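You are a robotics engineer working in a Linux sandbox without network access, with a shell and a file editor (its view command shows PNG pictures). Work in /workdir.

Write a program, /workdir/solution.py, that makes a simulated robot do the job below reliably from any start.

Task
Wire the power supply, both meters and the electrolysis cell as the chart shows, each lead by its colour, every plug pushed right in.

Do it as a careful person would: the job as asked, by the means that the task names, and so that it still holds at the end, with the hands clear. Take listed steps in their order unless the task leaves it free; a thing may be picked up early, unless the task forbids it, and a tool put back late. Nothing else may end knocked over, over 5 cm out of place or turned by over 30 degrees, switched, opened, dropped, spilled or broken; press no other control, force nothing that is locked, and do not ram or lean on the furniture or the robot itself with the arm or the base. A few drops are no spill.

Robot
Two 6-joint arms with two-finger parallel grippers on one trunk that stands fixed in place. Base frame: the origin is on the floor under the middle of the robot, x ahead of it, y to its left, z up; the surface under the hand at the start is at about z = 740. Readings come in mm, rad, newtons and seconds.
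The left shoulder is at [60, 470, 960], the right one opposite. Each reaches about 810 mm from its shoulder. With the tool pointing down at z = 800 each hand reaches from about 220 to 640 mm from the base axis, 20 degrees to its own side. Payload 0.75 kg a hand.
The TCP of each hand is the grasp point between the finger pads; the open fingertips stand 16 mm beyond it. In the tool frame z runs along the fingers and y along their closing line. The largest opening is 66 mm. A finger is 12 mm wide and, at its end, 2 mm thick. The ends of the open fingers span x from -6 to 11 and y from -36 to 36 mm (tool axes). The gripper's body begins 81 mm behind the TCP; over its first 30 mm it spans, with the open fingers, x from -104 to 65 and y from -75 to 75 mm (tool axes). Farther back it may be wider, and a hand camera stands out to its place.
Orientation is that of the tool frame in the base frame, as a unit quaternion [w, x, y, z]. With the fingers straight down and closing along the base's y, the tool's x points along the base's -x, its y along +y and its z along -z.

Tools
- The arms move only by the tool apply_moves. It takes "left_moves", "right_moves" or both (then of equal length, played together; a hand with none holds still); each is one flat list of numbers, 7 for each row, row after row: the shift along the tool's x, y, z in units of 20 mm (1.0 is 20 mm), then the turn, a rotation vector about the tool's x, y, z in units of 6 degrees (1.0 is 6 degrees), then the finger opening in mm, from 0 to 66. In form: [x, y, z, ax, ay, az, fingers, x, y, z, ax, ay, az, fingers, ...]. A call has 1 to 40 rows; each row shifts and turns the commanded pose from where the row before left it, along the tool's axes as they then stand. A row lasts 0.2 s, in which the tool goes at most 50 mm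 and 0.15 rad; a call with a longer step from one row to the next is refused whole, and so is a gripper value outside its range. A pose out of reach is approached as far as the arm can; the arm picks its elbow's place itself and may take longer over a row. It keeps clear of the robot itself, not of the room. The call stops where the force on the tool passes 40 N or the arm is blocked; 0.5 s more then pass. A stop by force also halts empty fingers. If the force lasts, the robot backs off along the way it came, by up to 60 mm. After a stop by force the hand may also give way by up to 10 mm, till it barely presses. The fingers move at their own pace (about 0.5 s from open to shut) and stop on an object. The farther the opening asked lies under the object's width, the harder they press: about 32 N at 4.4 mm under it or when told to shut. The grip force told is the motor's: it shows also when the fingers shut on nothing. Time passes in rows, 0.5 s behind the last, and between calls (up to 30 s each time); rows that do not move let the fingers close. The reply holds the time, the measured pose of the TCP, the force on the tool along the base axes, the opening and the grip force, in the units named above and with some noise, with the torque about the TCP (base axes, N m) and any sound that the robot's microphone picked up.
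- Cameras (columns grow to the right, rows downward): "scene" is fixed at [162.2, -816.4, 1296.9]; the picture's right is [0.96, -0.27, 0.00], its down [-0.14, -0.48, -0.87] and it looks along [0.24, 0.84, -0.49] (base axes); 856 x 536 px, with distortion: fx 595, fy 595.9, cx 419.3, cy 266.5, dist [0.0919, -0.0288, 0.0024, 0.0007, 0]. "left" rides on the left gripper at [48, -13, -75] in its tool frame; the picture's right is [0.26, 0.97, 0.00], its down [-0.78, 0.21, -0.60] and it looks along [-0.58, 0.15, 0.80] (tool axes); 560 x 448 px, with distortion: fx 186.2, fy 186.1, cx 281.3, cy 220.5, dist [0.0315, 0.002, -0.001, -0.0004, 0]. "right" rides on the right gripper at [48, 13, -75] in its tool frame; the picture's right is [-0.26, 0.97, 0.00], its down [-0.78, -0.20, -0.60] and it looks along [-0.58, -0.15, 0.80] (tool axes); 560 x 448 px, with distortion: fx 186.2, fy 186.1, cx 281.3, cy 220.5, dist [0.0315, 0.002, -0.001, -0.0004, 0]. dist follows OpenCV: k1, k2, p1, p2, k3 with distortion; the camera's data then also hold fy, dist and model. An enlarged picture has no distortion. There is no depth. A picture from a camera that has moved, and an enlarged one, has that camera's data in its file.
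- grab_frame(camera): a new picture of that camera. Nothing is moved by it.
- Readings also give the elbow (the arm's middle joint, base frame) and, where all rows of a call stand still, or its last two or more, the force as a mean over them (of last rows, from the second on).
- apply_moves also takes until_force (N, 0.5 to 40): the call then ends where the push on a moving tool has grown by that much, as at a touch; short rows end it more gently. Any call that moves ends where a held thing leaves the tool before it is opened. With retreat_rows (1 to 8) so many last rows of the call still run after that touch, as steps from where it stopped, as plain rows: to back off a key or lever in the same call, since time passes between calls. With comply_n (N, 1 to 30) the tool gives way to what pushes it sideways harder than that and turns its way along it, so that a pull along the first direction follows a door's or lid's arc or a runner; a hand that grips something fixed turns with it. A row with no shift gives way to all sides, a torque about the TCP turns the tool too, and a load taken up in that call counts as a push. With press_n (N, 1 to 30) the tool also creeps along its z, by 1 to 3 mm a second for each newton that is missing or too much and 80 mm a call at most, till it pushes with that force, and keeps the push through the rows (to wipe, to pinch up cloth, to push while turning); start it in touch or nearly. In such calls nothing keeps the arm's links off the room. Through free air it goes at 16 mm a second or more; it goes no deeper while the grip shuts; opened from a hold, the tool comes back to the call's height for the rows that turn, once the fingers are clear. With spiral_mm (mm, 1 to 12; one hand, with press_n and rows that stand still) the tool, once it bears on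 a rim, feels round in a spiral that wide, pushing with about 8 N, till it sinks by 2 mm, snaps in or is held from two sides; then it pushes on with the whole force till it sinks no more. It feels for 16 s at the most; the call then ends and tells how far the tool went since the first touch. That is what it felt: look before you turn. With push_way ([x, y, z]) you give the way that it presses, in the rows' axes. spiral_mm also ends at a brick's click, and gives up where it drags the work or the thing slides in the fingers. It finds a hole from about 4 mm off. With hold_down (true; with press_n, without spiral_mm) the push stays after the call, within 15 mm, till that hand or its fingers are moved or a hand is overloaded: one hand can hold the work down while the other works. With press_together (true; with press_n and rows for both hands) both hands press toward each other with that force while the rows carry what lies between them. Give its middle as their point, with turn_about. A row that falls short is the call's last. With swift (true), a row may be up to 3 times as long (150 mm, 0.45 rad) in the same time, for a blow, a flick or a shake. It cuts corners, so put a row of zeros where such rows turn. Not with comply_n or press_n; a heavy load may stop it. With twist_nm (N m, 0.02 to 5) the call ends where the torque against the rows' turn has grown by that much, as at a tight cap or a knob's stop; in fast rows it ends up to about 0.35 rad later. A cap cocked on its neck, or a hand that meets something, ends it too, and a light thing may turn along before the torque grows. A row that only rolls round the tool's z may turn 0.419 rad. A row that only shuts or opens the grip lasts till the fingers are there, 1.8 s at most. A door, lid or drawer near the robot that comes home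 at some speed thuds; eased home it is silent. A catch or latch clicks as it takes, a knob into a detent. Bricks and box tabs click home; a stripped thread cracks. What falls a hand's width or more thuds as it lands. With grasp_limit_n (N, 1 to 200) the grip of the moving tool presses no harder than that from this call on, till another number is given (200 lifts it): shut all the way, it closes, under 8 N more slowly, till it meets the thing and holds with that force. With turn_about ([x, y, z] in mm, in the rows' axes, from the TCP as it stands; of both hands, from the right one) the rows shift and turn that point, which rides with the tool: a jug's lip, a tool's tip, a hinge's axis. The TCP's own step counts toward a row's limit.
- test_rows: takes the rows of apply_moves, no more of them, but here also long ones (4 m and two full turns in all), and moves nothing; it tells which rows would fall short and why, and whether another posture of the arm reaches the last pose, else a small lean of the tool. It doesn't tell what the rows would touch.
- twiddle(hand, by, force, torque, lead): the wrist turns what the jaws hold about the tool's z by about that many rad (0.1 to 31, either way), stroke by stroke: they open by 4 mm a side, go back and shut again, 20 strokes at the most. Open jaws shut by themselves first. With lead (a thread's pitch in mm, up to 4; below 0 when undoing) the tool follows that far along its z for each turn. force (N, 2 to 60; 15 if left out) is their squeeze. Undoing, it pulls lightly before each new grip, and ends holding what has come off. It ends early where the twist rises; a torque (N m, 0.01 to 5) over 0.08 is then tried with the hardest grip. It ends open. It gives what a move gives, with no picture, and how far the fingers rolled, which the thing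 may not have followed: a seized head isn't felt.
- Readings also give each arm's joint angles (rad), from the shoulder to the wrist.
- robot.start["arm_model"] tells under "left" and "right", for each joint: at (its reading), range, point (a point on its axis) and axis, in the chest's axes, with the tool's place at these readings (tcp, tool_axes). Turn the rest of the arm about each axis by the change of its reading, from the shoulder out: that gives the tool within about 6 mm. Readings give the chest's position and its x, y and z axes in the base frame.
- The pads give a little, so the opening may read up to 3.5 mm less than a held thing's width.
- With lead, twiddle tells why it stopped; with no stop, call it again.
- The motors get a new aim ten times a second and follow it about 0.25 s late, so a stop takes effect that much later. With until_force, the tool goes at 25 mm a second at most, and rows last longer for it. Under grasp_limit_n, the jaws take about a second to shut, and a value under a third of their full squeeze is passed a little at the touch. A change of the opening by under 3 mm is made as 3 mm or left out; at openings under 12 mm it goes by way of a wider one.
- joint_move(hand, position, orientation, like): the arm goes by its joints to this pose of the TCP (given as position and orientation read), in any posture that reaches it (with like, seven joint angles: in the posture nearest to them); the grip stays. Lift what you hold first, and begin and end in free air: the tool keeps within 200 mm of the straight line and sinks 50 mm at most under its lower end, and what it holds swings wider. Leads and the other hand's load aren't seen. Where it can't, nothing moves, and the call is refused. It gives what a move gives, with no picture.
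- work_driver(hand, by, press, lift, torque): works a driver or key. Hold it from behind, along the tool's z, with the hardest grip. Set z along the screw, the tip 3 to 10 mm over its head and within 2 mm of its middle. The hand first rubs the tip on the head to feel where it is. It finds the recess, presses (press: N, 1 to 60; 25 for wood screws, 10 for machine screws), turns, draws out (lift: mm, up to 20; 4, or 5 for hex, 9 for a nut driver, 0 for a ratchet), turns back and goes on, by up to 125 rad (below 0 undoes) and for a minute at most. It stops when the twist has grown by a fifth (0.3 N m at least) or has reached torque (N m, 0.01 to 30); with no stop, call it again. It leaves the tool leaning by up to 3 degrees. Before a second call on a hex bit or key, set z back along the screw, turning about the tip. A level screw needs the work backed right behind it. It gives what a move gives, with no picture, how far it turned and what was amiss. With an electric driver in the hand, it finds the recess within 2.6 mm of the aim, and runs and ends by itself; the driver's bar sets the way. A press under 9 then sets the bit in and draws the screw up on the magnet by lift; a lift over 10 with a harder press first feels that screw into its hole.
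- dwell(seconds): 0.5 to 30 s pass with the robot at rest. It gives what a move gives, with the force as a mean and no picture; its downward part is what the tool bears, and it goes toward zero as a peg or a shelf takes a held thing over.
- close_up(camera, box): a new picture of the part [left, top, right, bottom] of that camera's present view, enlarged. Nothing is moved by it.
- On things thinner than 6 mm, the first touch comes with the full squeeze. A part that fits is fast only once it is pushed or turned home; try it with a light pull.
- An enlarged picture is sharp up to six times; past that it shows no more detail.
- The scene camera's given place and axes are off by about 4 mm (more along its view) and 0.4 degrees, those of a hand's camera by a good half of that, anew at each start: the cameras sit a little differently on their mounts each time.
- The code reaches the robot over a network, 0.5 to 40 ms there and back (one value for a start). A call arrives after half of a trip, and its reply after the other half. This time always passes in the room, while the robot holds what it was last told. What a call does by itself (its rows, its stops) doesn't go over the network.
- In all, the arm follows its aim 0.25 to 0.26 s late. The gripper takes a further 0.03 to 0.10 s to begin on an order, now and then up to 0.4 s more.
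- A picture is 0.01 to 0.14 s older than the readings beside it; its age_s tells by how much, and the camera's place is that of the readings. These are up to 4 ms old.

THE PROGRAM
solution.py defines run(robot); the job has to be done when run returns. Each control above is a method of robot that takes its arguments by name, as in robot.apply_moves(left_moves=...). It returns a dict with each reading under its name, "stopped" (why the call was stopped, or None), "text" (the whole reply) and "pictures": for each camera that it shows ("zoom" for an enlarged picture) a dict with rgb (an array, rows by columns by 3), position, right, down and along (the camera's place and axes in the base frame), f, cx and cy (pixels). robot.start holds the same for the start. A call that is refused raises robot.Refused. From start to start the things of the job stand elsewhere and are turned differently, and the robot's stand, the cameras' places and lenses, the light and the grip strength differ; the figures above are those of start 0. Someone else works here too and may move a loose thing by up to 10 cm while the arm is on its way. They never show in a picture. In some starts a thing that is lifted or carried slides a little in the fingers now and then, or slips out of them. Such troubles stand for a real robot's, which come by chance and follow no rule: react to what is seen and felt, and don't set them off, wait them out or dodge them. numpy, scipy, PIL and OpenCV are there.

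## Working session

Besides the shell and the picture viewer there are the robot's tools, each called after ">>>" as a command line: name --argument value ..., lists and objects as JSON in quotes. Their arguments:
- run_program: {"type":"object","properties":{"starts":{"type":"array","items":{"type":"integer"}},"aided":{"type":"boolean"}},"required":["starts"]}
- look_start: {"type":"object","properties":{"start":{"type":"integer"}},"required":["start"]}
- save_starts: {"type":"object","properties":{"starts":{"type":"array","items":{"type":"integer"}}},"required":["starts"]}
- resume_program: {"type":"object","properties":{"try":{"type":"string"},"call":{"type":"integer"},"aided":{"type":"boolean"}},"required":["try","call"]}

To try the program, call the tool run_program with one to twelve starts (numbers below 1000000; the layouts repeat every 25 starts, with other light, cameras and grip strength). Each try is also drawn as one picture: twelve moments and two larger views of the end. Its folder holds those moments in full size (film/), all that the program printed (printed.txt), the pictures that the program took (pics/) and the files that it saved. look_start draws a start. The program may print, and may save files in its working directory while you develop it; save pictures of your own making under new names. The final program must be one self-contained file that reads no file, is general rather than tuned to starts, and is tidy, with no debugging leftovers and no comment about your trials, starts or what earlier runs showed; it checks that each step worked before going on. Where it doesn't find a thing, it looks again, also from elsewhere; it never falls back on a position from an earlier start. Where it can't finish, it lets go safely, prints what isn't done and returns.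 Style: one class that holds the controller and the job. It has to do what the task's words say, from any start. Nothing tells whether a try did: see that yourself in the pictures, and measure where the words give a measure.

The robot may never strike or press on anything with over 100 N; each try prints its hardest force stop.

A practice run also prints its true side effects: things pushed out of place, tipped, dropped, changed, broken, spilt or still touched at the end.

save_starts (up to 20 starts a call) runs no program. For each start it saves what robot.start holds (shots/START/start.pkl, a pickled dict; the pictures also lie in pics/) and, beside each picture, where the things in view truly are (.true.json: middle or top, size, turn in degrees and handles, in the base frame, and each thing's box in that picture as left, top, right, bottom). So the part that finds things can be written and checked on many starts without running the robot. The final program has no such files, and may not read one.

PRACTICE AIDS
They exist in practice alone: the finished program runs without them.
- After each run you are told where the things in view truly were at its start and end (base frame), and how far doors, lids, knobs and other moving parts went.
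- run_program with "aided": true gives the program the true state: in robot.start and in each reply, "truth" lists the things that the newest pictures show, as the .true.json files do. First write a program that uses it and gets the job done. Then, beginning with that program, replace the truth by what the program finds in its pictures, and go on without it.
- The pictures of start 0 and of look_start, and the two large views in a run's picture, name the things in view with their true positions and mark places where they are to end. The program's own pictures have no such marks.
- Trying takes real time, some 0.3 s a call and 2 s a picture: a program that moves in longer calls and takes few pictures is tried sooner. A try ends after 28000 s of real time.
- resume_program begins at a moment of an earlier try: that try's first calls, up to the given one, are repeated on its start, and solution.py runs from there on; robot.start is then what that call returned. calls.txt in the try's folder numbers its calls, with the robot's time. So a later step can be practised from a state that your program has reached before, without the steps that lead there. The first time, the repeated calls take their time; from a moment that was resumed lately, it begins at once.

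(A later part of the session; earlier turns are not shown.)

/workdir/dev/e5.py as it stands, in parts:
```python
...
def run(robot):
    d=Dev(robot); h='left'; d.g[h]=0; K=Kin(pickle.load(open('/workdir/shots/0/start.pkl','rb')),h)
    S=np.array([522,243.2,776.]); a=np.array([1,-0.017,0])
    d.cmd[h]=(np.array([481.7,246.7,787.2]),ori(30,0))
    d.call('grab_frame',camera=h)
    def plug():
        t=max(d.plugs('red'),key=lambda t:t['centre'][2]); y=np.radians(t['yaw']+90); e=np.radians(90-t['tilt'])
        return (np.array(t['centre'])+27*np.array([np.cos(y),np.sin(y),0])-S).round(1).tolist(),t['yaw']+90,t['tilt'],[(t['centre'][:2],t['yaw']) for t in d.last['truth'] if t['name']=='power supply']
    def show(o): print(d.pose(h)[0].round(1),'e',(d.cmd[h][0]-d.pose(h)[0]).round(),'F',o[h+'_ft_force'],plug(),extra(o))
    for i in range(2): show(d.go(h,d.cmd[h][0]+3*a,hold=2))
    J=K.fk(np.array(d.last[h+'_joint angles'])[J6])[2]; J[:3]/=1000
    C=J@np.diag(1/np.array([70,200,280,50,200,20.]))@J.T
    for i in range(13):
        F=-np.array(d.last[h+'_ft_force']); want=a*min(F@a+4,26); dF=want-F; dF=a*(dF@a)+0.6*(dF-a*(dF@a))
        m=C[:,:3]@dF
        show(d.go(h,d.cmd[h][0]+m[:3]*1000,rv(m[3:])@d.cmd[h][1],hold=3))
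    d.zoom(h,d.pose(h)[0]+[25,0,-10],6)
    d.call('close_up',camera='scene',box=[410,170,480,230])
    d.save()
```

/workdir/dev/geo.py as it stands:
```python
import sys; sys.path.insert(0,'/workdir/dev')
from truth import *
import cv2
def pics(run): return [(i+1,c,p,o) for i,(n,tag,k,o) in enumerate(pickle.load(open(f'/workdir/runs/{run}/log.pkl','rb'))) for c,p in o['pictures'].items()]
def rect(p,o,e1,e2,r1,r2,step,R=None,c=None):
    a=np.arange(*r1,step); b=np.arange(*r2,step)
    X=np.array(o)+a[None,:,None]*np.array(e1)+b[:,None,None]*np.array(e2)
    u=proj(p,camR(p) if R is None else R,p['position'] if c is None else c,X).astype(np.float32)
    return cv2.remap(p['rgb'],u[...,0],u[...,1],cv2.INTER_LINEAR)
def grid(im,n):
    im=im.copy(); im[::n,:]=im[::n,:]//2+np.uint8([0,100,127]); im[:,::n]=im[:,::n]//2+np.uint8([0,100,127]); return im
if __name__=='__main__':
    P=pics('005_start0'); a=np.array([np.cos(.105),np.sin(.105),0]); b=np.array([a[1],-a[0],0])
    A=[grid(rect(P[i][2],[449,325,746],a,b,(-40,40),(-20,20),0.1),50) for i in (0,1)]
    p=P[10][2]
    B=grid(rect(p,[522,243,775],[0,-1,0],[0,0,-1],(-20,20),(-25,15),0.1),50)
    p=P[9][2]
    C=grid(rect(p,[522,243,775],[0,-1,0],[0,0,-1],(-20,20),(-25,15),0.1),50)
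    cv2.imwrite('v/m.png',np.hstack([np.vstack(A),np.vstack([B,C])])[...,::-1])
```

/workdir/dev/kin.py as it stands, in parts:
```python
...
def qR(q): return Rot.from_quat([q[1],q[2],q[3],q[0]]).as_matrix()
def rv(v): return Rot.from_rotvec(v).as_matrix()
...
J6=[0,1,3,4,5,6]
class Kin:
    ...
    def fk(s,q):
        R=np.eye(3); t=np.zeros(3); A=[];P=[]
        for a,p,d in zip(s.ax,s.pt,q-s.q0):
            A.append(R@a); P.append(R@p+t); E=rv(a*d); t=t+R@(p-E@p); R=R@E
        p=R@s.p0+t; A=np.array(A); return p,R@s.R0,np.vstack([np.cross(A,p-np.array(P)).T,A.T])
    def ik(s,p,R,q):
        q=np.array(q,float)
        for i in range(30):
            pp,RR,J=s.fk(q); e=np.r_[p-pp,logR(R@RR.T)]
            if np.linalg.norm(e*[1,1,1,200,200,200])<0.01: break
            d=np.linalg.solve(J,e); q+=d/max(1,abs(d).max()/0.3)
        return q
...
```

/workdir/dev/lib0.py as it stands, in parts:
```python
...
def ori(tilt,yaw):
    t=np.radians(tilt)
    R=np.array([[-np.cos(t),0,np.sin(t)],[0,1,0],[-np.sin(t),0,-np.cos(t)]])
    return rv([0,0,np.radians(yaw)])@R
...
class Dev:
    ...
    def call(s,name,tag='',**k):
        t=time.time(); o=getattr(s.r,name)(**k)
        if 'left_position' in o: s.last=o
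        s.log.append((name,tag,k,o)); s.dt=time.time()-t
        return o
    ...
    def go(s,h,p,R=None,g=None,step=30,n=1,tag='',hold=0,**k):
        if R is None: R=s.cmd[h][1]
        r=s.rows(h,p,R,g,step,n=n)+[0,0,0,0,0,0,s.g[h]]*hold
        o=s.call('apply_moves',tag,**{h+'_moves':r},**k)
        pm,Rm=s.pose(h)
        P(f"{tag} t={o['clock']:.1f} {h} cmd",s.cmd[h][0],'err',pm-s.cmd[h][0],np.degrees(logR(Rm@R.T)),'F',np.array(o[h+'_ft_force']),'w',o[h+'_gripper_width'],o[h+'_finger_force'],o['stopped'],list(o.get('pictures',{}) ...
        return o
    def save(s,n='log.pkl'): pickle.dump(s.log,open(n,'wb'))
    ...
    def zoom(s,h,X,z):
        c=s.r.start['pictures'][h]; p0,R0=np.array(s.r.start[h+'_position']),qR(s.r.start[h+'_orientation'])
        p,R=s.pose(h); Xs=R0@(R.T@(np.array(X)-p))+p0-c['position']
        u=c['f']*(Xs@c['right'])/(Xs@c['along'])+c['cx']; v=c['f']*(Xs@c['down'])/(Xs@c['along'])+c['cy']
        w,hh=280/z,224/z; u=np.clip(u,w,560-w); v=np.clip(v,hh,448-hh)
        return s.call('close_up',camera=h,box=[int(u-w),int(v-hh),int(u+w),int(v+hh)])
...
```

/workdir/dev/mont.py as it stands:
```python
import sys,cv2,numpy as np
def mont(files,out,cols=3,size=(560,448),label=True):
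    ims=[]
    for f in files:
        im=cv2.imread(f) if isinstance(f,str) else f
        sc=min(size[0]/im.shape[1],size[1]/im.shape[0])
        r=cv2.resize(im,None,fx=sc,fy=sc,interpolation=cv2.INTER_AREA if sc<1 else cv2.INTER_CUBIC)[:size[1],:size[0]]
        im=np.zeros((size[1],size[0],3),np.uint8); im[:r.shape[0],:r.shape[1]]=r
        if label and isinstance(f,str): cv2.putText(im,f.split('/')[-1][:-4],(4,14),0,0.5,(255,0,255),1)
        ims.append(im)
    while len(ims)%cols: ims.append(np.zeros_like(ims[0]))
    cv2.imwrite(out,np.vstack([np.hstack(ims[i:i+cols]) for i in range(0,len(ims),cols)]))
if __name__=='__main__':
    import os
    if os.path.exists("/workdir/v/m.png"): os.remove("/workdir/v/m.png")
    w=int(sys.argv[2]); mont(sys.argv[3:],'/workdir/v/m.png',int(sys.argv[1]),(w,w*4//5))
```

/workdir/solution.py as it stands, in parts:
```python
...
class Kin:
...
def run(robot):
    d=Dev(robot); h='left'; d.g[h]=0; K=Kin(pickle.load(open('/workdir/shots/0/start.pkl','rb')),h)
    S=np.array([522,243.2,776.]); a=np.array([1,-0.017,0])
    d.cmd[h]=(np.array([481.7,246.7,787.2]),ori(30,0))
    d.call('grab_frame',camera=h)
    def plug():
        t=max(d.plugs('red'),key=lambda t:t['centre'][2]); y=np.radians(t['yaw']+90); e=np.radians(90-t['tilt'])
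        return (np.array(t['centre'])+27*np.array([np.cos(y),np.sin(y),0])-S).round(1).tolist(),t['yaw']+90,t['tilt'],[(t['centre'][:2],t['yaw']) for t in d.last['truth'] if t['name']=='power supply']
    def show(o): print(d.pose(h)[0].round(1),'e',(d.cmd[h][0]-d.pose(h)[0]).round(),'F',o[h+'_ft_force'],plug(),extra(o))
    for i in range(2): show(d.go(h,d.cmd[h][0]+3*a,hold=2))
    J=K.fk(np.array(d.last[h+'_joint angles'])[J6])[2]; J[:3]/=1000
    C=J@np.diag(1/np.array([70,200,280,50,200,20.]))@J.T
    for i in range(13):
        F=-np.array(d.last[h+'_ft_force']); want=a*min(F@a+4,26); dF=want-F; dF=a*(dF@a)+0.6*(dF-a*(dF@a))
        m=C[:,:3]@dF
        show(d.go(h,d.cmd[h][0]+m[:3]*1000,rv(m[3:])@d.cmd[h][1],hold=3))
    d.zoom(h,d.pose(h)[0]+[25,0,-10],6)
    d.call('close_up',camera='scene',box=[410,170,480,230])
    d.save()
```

```bash
cd /workdir; sed -i "s/c=s.r.start\['pictures'\]\[h\]; p0,R0=np.array(s.r.start\[h+'_position'\]),qR(s.r.start\[h+'_orientation'\])/st=pickle.load(open('\/workdir\/shots\/0\/start.pkl','rb')); c=st['pictures'][h]; p0,R0=np.array(st[h+'_position']),qR(st[h+'_orientation'])/" dev/lib0.py
python3 - <<'EOF'
s=open('/workdir/dev/e5.py').read()
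a=s.index("    for i in range(2)"); b=s.index("    J=K.fk")
s=s[:a]+s[b:]
s=s.replace("range(13)","range(7)").replace("min(F@a+4,26)","min(F@a+6,35)").replace("[410,170,480,230]","[425,205,470,240]")
open('/workdir/dev/e6.py','w').write(s.replace("    J=K.fk","    d.call('close_up',camera='scene',box=[425,205,470,240]);d.call('grab_frame',camera=h)\n    J=K.fk"))
EOF
(cat dev/lib0.py; sed -n '/^J6/,/^def replay/p' dev/kin.py | head -n -1; cat dev/e6.py) > solution.py; tail -1 runs/007_start0/calls.txt
```

```text
47 47.9 s apply_moves
```

>>> resume_program --try "runs/007_start0" --call 47 --aided true

```text
start 0: the program ran to its end; ended at 57 s after 12 calls; force stops 0; side effects: el red lead a is still touched; picture: runs/008_start0/film.png
truly, at the start (base frame, mm): red lead middle [359.0, 265.0, 743.0]; red plug middle [449.0, 325.0, 746.0], turned -84.0 degrees; red plug middle [460.0, 226.0, 746.0], turned -84.0 degrees; yellow lead middle [334.0, 39.0, 743.0]; yellow plug middle [429.0, 93.0, 746.0], turned -88.0 degrees; yellow plug middle [432.0, -7.0, 746.0], turned -88.0 degrees; black lead middle [311.0, -18.0, 742.0]; black plug middle [460.0, 176.0, 746.0], turned -90.0 degrees; black plug middle [458.0, -214.0, 746.0], turned -90.0 degrees; green lead middle [351.0, -84.0, 743.0]; green plug middle [458.0, -44.0, 746.0], turned -99.0 degrees; green plug middle [442.0, -153.0, 746.0], turned -99.0 degrees; blue lead middle [380.0, -316.0, 743.0]; blue plug middle [487.0, -295.0, 746.0], turned -106.0 degrees; blue plug middle [459.0, -391.0, 746.0], turned -106.0 degrees; ammeter middle [592.0, 77.0, 801.0], turned -94.0 degrees
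truly, at the end (base frame, mm): red lead middle [403.0, 229.0, 756.0]; red plug middle [518.0, 246.0, 777.0], turned -91.0 degrees; red plug middle [472.0, 217.0, 746.0], turned -62.0 degrees; yellow lead middle [334.0, 39.0, 743.0]; yellow plug middle [432.0, -7.0, 746.0], turned -88.0 degrees; black lead middle [311.0, -18.0, 742.0]; black plug middle [460.0, 176.0, 746.0], turned -90.0 degrees; black plug middle [458.0, -214.0, 746.0], turned -90.0 degrees; green lead middle [351.0, -84.0, 743.0]; green plug middle [458.0, -44.0, 746.0], turned -99.0 degrees; green plug middle [442.0, -153.0, 746.0], turned -99.0 degrees; blue lead middle [380.0, -316.0, 743.0]; blue plug middle [487.0, -295.0, 746.0], turned -106.0 degrees; blue plug middle [459.0, -391.0, 746.0], turned -106.0 degrees; power supply middle [596.0, 267.0, 796.0], turned -90.0 degrees; ammeter middle [592.0, 77.0, 801.0], turned -94.0 degrees
[507.  248.  789.8] e [-21.  -2.   1.] F [-25.4, -2.1, -2.1] ([23.0, 2.3, 1.0], -1.0, 85, [([596.0, 267.0], -90.0)]) []
[506.9 247.8 789.4] e [-16.   0.   4.] F [-32.1, 1.6, -1.3] ([23.0, 2.3, 1.0], -1.0, 85, [([596.0, 267.0], -90.0)]) []
[507.1 247.9 789.2] e [-13.   5.   5.] F [-32.0, -2.3, 0.9] ([23.0, 2.3, 1.0], -1.0, 85, [([596.0, 267.0], -90.0)]) []
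[507.4 247.8 789.4] e [-11.   3.   9.] F [-35.4, 0.4, -2.8] ([23.0, 2.3, 1.0], -1.0, 85, [([596.0, 267.0], -90.0)]) []
[507.8 247.9 789.6] e [-13.   3.   6.] F [-35.4, 0.2, 0.8] ([23.0, 2.3, 1.0], -1.0, 85, [([596.0, 267.0], -90.0)]) []
[507.9 247.9 789.5] e [-13.   1.   6.] F [-37.2, 1.7, 0.2] ([23.0, 2.3, 1.0], -1.0, 86, [([596.0, 267.0], -90.0)]) []
[508.1 247.9 789.6] e [-16.   1.   5.] F [-31.9, 0.4, -1.2] ([23.0, 2.3, 1.0], -1.0, 86, [([596.0, 267.0], -90.0)]) []
```

```bash
cd /workdir/runs/$(ls /workdir/runs | tail -1); cd pics; python3 /workdir/dev/mont.py 3 450 $(ls *zoom.png | tail -3)
```

```text
(no output)
```

View /workdir/v/m.png

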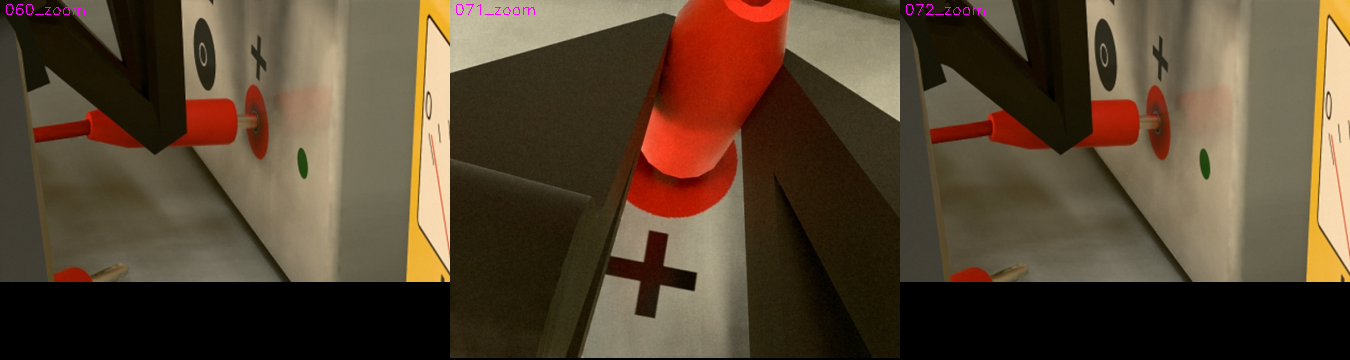

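```bash
cd /workdir; python3 - <<'EOF'
s=open('/workdir/dev/e6.py').read()
a=s.index("    for i in range(7)"); b=s.index("    d.zoom(h")
s=s[:a]+'''    show(d.go(h,d.cmd[h][0]-C[:3,:3]@a*5000,hold=3))
    for i in range(7):
        m=C[:,:3]@np.array([0,0,-2.])
        show(d.go(h,d.cmd[h][0]+m[:3]*1000,rv(m[3:])@d.cmd[h][1],hold=3))
    for i in range(3):
        m=C[:,:3]@np.array([4,0,0.])
        show(d.go(h,d.cmd[h][0]+m[:3]*1000,rv(m[3:])@d.cmd[h][1],hold=3))
'''+s[b:]
open('/workdir/dev/e7.py','w').write(s.replace("d.call('close_up',camera='scene',box=[425,205,470,240]);",""))
EOF
(cat dev/lib0.py; sed -n '/^J6/,/^def replay/p' dev/kin.py | head -n -1; cat dev/e7.py) > solution.py
```

```text
(no output)
```

>>> resume_program --try "runs/007_start0" --call 47 --aided true

```text
start 0: the program ran to its end; ended at 62 s after 15 calls; force stops 0; side effects: el red lead a is still touched; picture: runs/009_start0/film.png
truly, at the start (base frame, mm): red lead middle [359.0, 265.0, 743.0]; red plug middle [449.0, 325.0, 746.0], turned -84.0 degrees; red plug middle [460.0, 226.0, 746.0], turned -84.0 degrees; yellow lead middle [334.0, 39.0, 743.0]; yellow plug middle [429.0, 93.0, 746.0], turned -88.0 degrees; yellow plug middle [432.0, -7.0, 746.0], turned -88.0 degrees; black lead middle [311.0, -18.0, 742.0]; black plug middle [460.0, 176.0, 746.0], turned -90.0 degrees; black plug middle [458.0, -214.0, 746.0], turned -90.0 degrees; green lead middle [351.0, -84.0, 743.0]; green plug middle [458.0, -44.0, 746.0], turned -99.0 degrees; green plug middle [442.0, -153.0, 746.0], turned -99.0 degrees; blue lead middle [380.0, -316.0, 743.0]; blue plug middle [487.0, -295.0, 746.0], turned -106.0 degrees; blue plug middle [459.0, -391.0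, 746.0], turned -106.0 degrees; ammeter middle [592.0, 77.0, 801.0], turned -94.0 degrees
truly, at the end (base frame, mm): red lead middle [404.0, 230.0, 750.0]; red plug middle [520.0, 246.0, 774.0], turned -92.0 degrees; red plug middle [473.0, 217.0, 746.0], turned -63.0 degrees; yellow lead middle [334.0, 39.0, 743.0]; yellow plug middle [432.0, -7.0, 746.0], turned -88.0 degrees; black lead middle [311.0, -18.0, 742.0]; black plug middle [460.0, 176.0, 746.0], turned -90.0 degrees; black plug middle [458.0, -214.0, 746.0], turned -90.0 degrees; green lead middle [351.0, -84.0, 743.0]; green plug middle [458.0, -44.0, 746.0], turned -99.0 degrees; green plug middle [442.0, -153.0, 746.0], turned -99.0 degrees; blue lead middle [380.0, -316.0, 743.0]; blue plug middle [487.0, -295.0, 746.0], turned -106.0 degrees; blue plug middle [459.0, -391.0, 746.0], turned -106.0 degrees; power supply middle [596.0, 268.0, 796.0], turned -90.0 degrees; ammeter middle [592.0, 77.0, 801.0], turned -94.0 degrees
[506.9 248.  789.3] e [-32.  -6.  -6.] F [-20.7, -2.7, 2.5] ([23.0, 2.3, 1.0], -1.0, 86, [([596.0, 268.0], -90.0)]) []
[506.9 248.  789.3] e [-33.  -5.  -9.] F [-18.0, -3.1, 3.5] ([23.0, 2.3, 1.0], -1.0, 86, [([596.0, 268.0], -90.0)]) []
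[506.9 247.9 789.1] e [-35.  -4. -12.] F [-18.9, -1.6, 6.7] ([23.0, 2.3, 0.0], -1.0, 86, [([596.0, 268.0], -90.0)]) []
[506.9 248.  789. ] e [-36.  -4. -15.] F [-18.0, -1.8, 6.0] ([23.0, 2.3, 0.0], -1.0, 86, [([596.0, 268.0], -90.0)]) []
[507.5 248.2 788.2] e [-38.  -3. -17.] F [-16.9, -2.4, 8.0] ([24.0, 2.3, 0.0], -1.0, 88, [([596.0, 268.0], -90.0)]) []
[508.  248.2 787.8] e [-40.  -2. -20.] F [-13.4, -3.7, 8.0] ([24.0, 2.3, 0.0], -1.0, 89, [([596.0, 268.0], -90.0)]) []
[508.  248.4 786.4] e [-42.  -1. -22.] F [-14.6, -3.4, 9.6] ([25.0, 1.9, -1.0], -2.0, 90, [([596.0, 268.0], -90.0)]) []
[508.5 248.2 785.3] e [-44.  -0. -24.] F [-16.2, -2.6, 12.5] ([25.0, 1.9, -2.0], -2.0, 92, [([596.0, 268.0], -90.0)]) []
[508.6 248.2 785.1] e [-39.   4. -20.] F [-17.5, -3.6, 11.5] ([25.0, 1.9, -2.0], -2.0, 93, [([596.0, 268.0], -90.0)]) []
[508.8 248.2 784.9] e [-34.   8. -17.] F [-21.0, -6.3, 11.1] ([25.0, 1.9, -2.0], -2.0, 93, [([596.0, 268.0], -90.0)]) []
[508.8 248.3 784.8] e [-28.  13. -14.] F [-23.8, -5.4, 9.3] ([25.0, 1.9, -2.0], -2.0, 93, [([596.0, 268.0], -90.0)]) []
```

```bash
cd /workdir/runs/$(ls /workdir/runs | tail -1); cd pics; python3 /workdir/dev/mont.py 2 450 $(ls *zoom.png | tail -2)
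```

```text
(no output)
```

View /workdir/v/m.png

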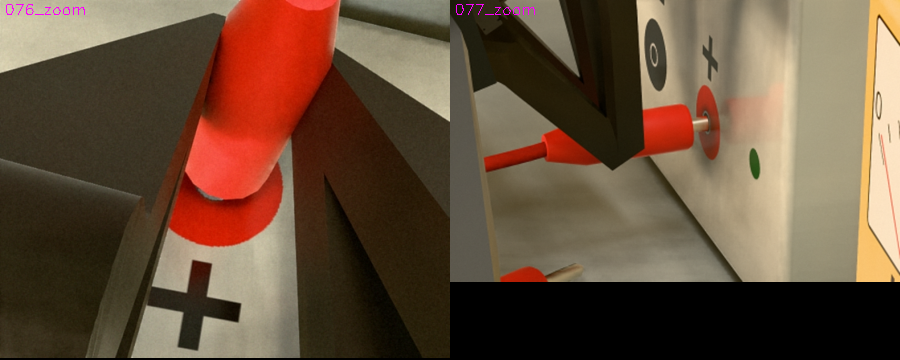

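```bash
cd /workdir; python3 - <<'EOF'
s=open('/workdir/dev/e7.py').read()
a=s.index("    show(d.go(h,d.cmd[h][0]-C"); b=s.index("    d.zoom(h")
s=s[:a]+'''    def push(f,w=(0,0,0)):
        m=C[:,:3]@np.array(f,float); print(f,w,end=' ')
        show(d.go(h,d.cmd[h][0]+m[:3]*1000,rv(np.radians(w))@rv(m[3:])@d.cmd[h][1],hold=3))
    push([5,-3,0])
    for i in range(6): push([0,0,2.5])
    push([0,0,-5])
    push([0,0,0],[0,0,2]);push([0,0,0],[0,0,2]);push([0,-4,0]);push([0,-4,0]);push([0,8,0]);push([0,4,0])
'''+s[b:]
open('/workdir/dev/e8.py','w').write(s)
EOF
(cat dev/lib0.py; sed -n '/^J6/,/^def replay/p' dev/kin.py | head -n -1; cat dev/e8.py) > solution.py; tail -3 runs/009_start0/calls.txt
```

```text
60 62.4 s apply_moves
61 62.4 s close_up
62 62.4 s close_up
```

>>> resume_program --try "runs/009_start0" --call 60 --aided true

```text
start 0: the program ran to its end; ended at 81 s after 18 calls; force stops 0; side effects: el red lead a is still touched; picture: runs/010_start0/film.png
truly, at the start (base frame, mm): red lead middle [359.0, 265.0, 743.0]; red plug middle [449.0, 325.0, 746.0], turned -84.0 degrees; red plug middle [460.0, 226.0, 746.0], turned -84.0 degrees; yellow lead middle [334.0, 39.0, 743.0]; yellow plug middle [429.0, 93.0, 746.0], turned -88.0 degrees; yellow plug middle [432.0, -7.0, 746.0], turned -88.0 degrees; black lead middle [311.0, -18.0, 742.0]; black plug middle [460.0, 176.0, 746.0], turned -90.0 degrees; black plug middle [458.0, -214.0, 746.0], turned -90.0 degrees; green lead middle [351.0, -84.0, 743.0]; green plug middle [458.0, -44.0, 746.0], turned -99.0 degrees; green plug middle [442.0, -153.0, 746.0], turned -99.0 degrees; blue lead middle [380.0, -316.0, 743.0]; blue plug middle [487.0, -295.0, 746.0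], turned -106.0 degrees; blue plug middle [459.0, -391.0, 746.0], turned -106.0 degrees; ammeter middle [592.0, 77.0, 801.0], turned -94.0 degrees
truly, at the end (base frame, mm): red lead middle [409.0, 229.0, 756.0]; red plug middle [525.0, 246.0, 778.0], turned -88.0 degrees; red plug middle [478.0, 214.0, 746.0], turned -65.0 degrees; yellow lead middle [334.0, 39.0, 743.0]; yellow plug middle [432.0, -7.0, 746.0], turned -88.0 degrees; black lead middle [311.0, -18.0, 742.0]; black plug middle [460.0, 176.0, 746.0], turned -90.0 degrees; black plug middle [458.0, -214.0, 746.0], turned -90.0 degrees; green lead middle [351.0, -84.0, 743.0]; green plug middle [458.0, -44.0, 746.0], turned -99.0 degrees; green plug middle [442.0, -153.0, 746.0], turned -99.0 degrees; blue lead middle [380.0, -316.0, 743.0]; blue plug middle [487.0, -295.0, 746.0], turned -106.0 degrees; blue plug middle [459.0, -391.0, 746.0], turned -106.0 degrees; power supply middle [596.0, 268.0, 797.0], turned -90.0 degrees; ammeter middle [592.0, 77.0, 801.0], turned -94.0 degrees
[5, -3, 0] (0, 0, 0) [508.8 248.3 785. ] e [-24.  -6.   7.] F [-25.7, -2.7, 6.6] ([25.0, 1.9, -2.0], -2.0, 93, [([596.0, 268.0], -90.0)]) []
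[0, 0, 2.5] (0, 0, 0) [508.8 248.3 785. ] e [-22.  -7.  11.] F [-26.4, -2.8, 5.3] ([25.0, 1.9, -2.0], -2.0, 93, [([596.0, 268.0], -90.0)]) []
[0, 0, 2.5] (0, 0, 0) [508.8 248.3 785. ] e [-20.  -8.  15.] F [-22.5, -5.2, 2.3] ([25.0, 1.9, -2.0], -2.0, 93, [([596.0, 268.0], -90.0)]) []
[0, 0, 2.5] (0, 0, 0) [509.  248.2 785.1] e [-18.  -9.  19.] F [-25.1, -4.1, 0.4] ([25.0, 1.9, -2.0], -2.0, 93, [([596.0, 268.0], -90.0)]) []
[0, 0, 2.5] (0, 0, 0) [510.  248.4 785.8] e [-18. -11.  22.] F [-21.7, -4.2, -4.4] ([26.0, 1.9, -2.0], -2.0, 92, [([596.0, 268.0], -90.0)]) []
[0, 0, 2.5] (0, 0, 0) [513.5 248.5 787.3] e [-19. -12.  25.] F [-12.3, -8.1, -8.4] ([30.0, 1.9, 0.0], -2.0, 89, [([596.0, 268.0], -90.0)]) ['heard: snap']
[0, 0, 2.5] (0, 0, 0) [513.7 248.4 787.8] e [-17. -13.  28.] F [-16.0, -6.3, -12.3] ([30.0, 1.9, 0.0], -2.0, 88, [([596.0, 268.0], -90.0)]) []
[0, 0, -5] (0, 0, 0) [513.9 248.4 787.8] e [-21. -11.  20.] F [-15.9, -8.9, -6.1] ([30.0, 2.3, 0.0], -1.0, 88, [([596.0, 268.0], -90.0)]) []
[0, 0, 0] [0, 0, 2] [513.7 248.4 788.8] e [-21. -11.  19.] F [-17.2, -6.0, -9.8] ([30.0, 2.3, 0.0], -1.0, 87, [([596.0, 268.0], -90.0)]) []
[0, 0, 0] [0, 0, 2] [514.  247.8 791.1] e [-22. -10.  17.] F [-19.0, -5.1, -7.4] ([30.0, 3.3, 2.0], 1.0, 86, [([597.0, 268.0], -90.0)]) []
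[0, -4, 0] (0, 0, 0) [514.  247.6 791.2] e [-26. -23.  19.] F [-16.1, -1.5, -8.6] ([30.0, 3.7, 3.0], 2.0, 86, [([597.0, 268.0], -90.0)]) []
[0, -4, 0] (0, 0, 0) [514.  247.1 791.4] e [-30. -36.  20.] F [-19.6, 3.4, -5.5] ([30.0, 3.7, 3.0], 2.0, 85, [([597.0, 268.0], -90.0)]) []
[0, 8, 0] (0, 0, 0) [514.  247.3 791.3] e [-22. -10.  17.] F [-13.8, -8.4, -7.1] ([30.0, 3.7, 3.0], 2.0, 86, [([597.0, 268.0], -90.0)]) []
[0, 4, 0] (0, 0, 0) [513.9 247.5 791. ] e [-17.   3.  15.] F [-18.6, -7.8, -5.6] ([30.0, 3.7, 2.0], 2.0, 85, [([596.0, 268.0], -90.0)]) []
```

```bash
cd /workdir; python3 - <<'EOF'
s=open('/workdir/dev/e5.py').read()
a=s.index("    for i in range(2)"); b=s.index("    d.zoom(h")
s=s[:a]+'''    way=[float(x) for x in d.cmd[h][1].T@a]
    for k in (dict(press_n=22,spiral_mm=3),dict(press_n=22),dict(press_n=25,comply_n=2),dict(press_n=30,spiral_mm=2)):
        o=d.call('apply_moves',left_moves=[0.]*7*8,push_way=way,**k); print(o['clock'],round(d.dt)); show(o)
    d.save()
'''
open('/workdir/dev/e9.py','w').write(s)
EOF
(cat dev/lib0.py; sed -n '/^J6/,/^def replay/p' dev/kin.py | head -n -1; cat dev/e9.py) > solution.py
```

```text
(no output)
```

>>> resume_program --try "runs/006_start0" --call 31 --aided true

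```text
start 0: the program ran to its end; ended at 48 s after 5 calls; force stops 1, the hardest at 40 N; side effects: el red lead a is still touched; picture: runs/011_start0/film.png
truly, at the start (base frame, mm): red lead middle [359.0, 265.0, 743.0]; red plug middle [449.0, 325.0, 746.0], turned -84.0 degrees; red plug middle [460.0, 226.0, 746.0], turned -84.0 degrees; yellow lead middle [334.0, 39.0, 743.0]; yellow plug middle [429.0, 93.0, 746.0], turned -88.0 degrees; yellow plug middle [432.0, -7.0, 746.0], turned -88.0 degrees; black lead middle [311.0, -18.0, 742.0]; black plug middle [460.0, 176.0, 746.0], turned -90.0 degrees; black plug middle [458.0, -214.0, 746.0], turned -90.0 degrees; green lead middle [351.0, -84.0, 743.0]; green plug middle [458.0, -44.0, 746.0], turned -99.0 degrees; green plug middle [442.0, -153.0, 746.0], turned -99.0 degrees; blue lead middle [380.0, -316.0, 743.0]; blue plug middle [487.0, -295.0, 746.0], turned -106.0 degrees; blue plug middle [459.0, -391.0, 746.0], turned -106.0 degrees; ammeter middle [592.0, 77.0, 801.0], turned -94.0 degrees
truly, at the end (base frame, mm): red lead middle [408.0, 220.0, 751.0]; red plug middle [523.0, 237.0, 774.0], turned -89.0 degrees; red plug middle [474.0, 217.0, 746.0], turned -57.0 degrees; yellow lead middle [334.0, 39.0, 743.0]; yellow plug middle [432.0, -7.0, 746.0], turned -88.0 degrees; black lead middle [311.0, -18.0, 742.0]; black plug middle [460.0, 176.0, 746.0], turned -90.0 degrees; black plug middle [458.0, -214.0, 746.0], turned -90.0 degrees; green lead middle [351.0, -84.0, 743.0]; green plug middle [458.0, -44.0, 746.0], turned -99.0 degrees; green plug middle [442.0, -153.0, 746.0], turned -99.0 degrees; blue lead middle [380.0, -316.0, 743.0]; blue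 plug middle [487.0, -295.0, 746.0], turned -106.0 degrees; blue plug middle [459.0, -391.0, 746.0], turned -106.0 degrees; power supply middle [593.0, 262.0, 796.0], turned -88.0 degrees; ammeter middle [592.0, 77.0, 801.0], turned -94.0 degrees
31.7 3
[494.7 243.7 785.4] e [-13.   3.   2.] F [-3.0, 1.4, 4.3] ([11.0, -1.7, -2.0], -1.0, 93, [([583.0, 263.0], -91.0)]) ['the left tool went since the first touch: [6.6, -0.9, -1.2]', 'stopped in row 8 (left hand): it sank and bears again, or is held from two sides; the commanded pose is now the measured one']
33.8 2
[498.4 241.5 784.3] e [-17.   5.   3.] F [-26.5, 9.8, 14.8] ([13.0, -2.2, -3.0], 0.0, 94, [([585.0, 263.0], -90.0)]) []
35.9 2
[507.8 236.9 786.1] e [-26.  10.   1.] F [-31.2, 8.0, 7.5] ([22.0, -7.2, -1.0], 0.0, 91, [([592.0, 261.0], -87.0)]) []
47.8 9
[513.5 237.8 785.8] e [-32.   9.   1.] F [-4.0, 1.7, 3.7] ([28.0, -5.7, -2.0], 1.0, 92, [([593.0, 262.0], -88.0)]) ['the left tool went since the first touch: [6.3, 0.9, -0.5]', 'heard: snap', 'stops so far: 1, the hardest at 40 N', 'stopped in row 8 (left hand): the force on the tool passed its limit at 40 N (the readings are from after the stop); the commanded pose is now the measured one']
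```

```bash
cd /workdir
cat > dev/t3.py <<'EOF'
import sys; sys.path.insert(0,'/workdir/dev')
from geo import *; from kin import Kin,qR,J6; from lib0 import ori
L=pickle.load(open('runs/003_start0/log.pkl','rb'))
ims=[]
for i,h,sg in ((6,'left',1),(27,'right',-1)):
    last=[o for n,t,k,o in L[:i] if n=='apply_moves'][-1]; p=L[i][3]['pictures'][h]; R=qR(last[h+'_orientation']); t=np.array(last[h+'_position'])
    im=rect(p,t+R@[0,33*sg,0],R[:,2],R[:,0],(-80,30),(-50,50),0.2); ims.append(grid((255*(im/255)**0.5).astype(np.uint8),50))
    print(R.T@(p['position']-t))
cv2.imwrite('v/m.png',np.hstack(ims)[...,::-1])
st=pickle.load(open('shots/0/start.pkl','rb')); K=Kin(st,'left')
def ok(p,R):
    b=np.arctan2(470-p[1],p[0]-160); q=K.ik(np.array(p,float),R,[b,0.8,1.3,-0.8,0.9,1.3]); pp,RR,_=K.fk(q)
    return np.linalg.norm(pp-p)<0.5 and q[1]<1.18 and q[2]>0.25
for z in (757,785,840):
  for tilt in (25,30,40,50):
    print(z,tilt,[next((y for y in range(-250,400,10) if ok([x,y,z],ori(tilt,0))),None) for x in (320,380,440,480,520,560)])
EOF
python3 dev/t3.py
```

```text
[ 47.04 -13.06 -75.47]
[ 48.2   13.59 -75.21]
757 25 [-90, -60, -30, -10, 20, 60]
757 30 [-90, -70, -40, -20, 10, 50]
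757 40 [-90, -70, -50, -30, 0, 30]
757 50 [-80, -70, -50, -30, 0, 20]
785 25 [-90, -70, -40, -20, 10, 50]
785 30 [-100, -80, -50, -20, 0, 40]
785 40 [-100, -80, -60, -40, -10, 20]
785 50 [-100, -80, -60, -40, -20, 10]
840 25 [-100, -80, -50, -20, 10, 40]
840 30 [-100, -80, -60, -30, 0, 30]
840 40 [-110, -90, -70, -50, -20, 10]
840 50 [-110, -100, -80, -60, -40, -10]
```

View /workdir/v/m.png

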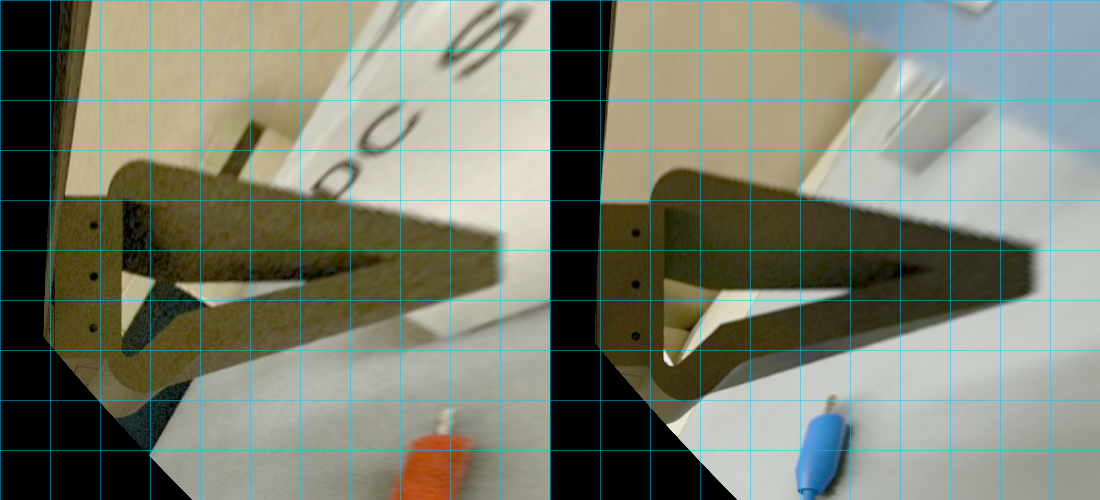

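```bash
cd /workdir; ls; ls dev runs; wc -l dev/*.py solution.py
```

```text
dev
pics
runs
shots
solution.py
start0
v
dev:
ba.py
ba2.py
e1.py
e2.py
e3.py
e4.py
e5.py
e6.py
e7.py
e8.py
e9.py
geo.py
kin.py
lib0.py
mont.py
obs0.pkl
obs2.pkl
obs7.pkl
sol0.pkl
sol2.pkl
sol7.pkl
t1.py
t2.py
t3.py
truth.py
vis0.py

runs:
003_start0
004_start0
004_start2
004_start7
005_start0
006_start0
007_start0
008_start0
009_start0
010_start0
011_start0
   28 dev/ba.py
   33 dev/ba2.py
   25 dev/e1.py
   20 dev/e2.py
   20 dev/e3.py
   28 dev/e4.py
   20 dev/e5.py
   20 dev/e6.py
   23 dev/e7.py
   23 dev/e8.py
   14 dev/e9.py
   19 dev/geo.py
   48 dev/kin.py
   54 dev/lib0.py
   16 dev/mont.py
   18 dev/t1.py
    7 dev/t2.py
   16 dev/t3.py
   38 dev/truth.py
   78 dev/vis0.py
   86 solution.py
  634 total
```

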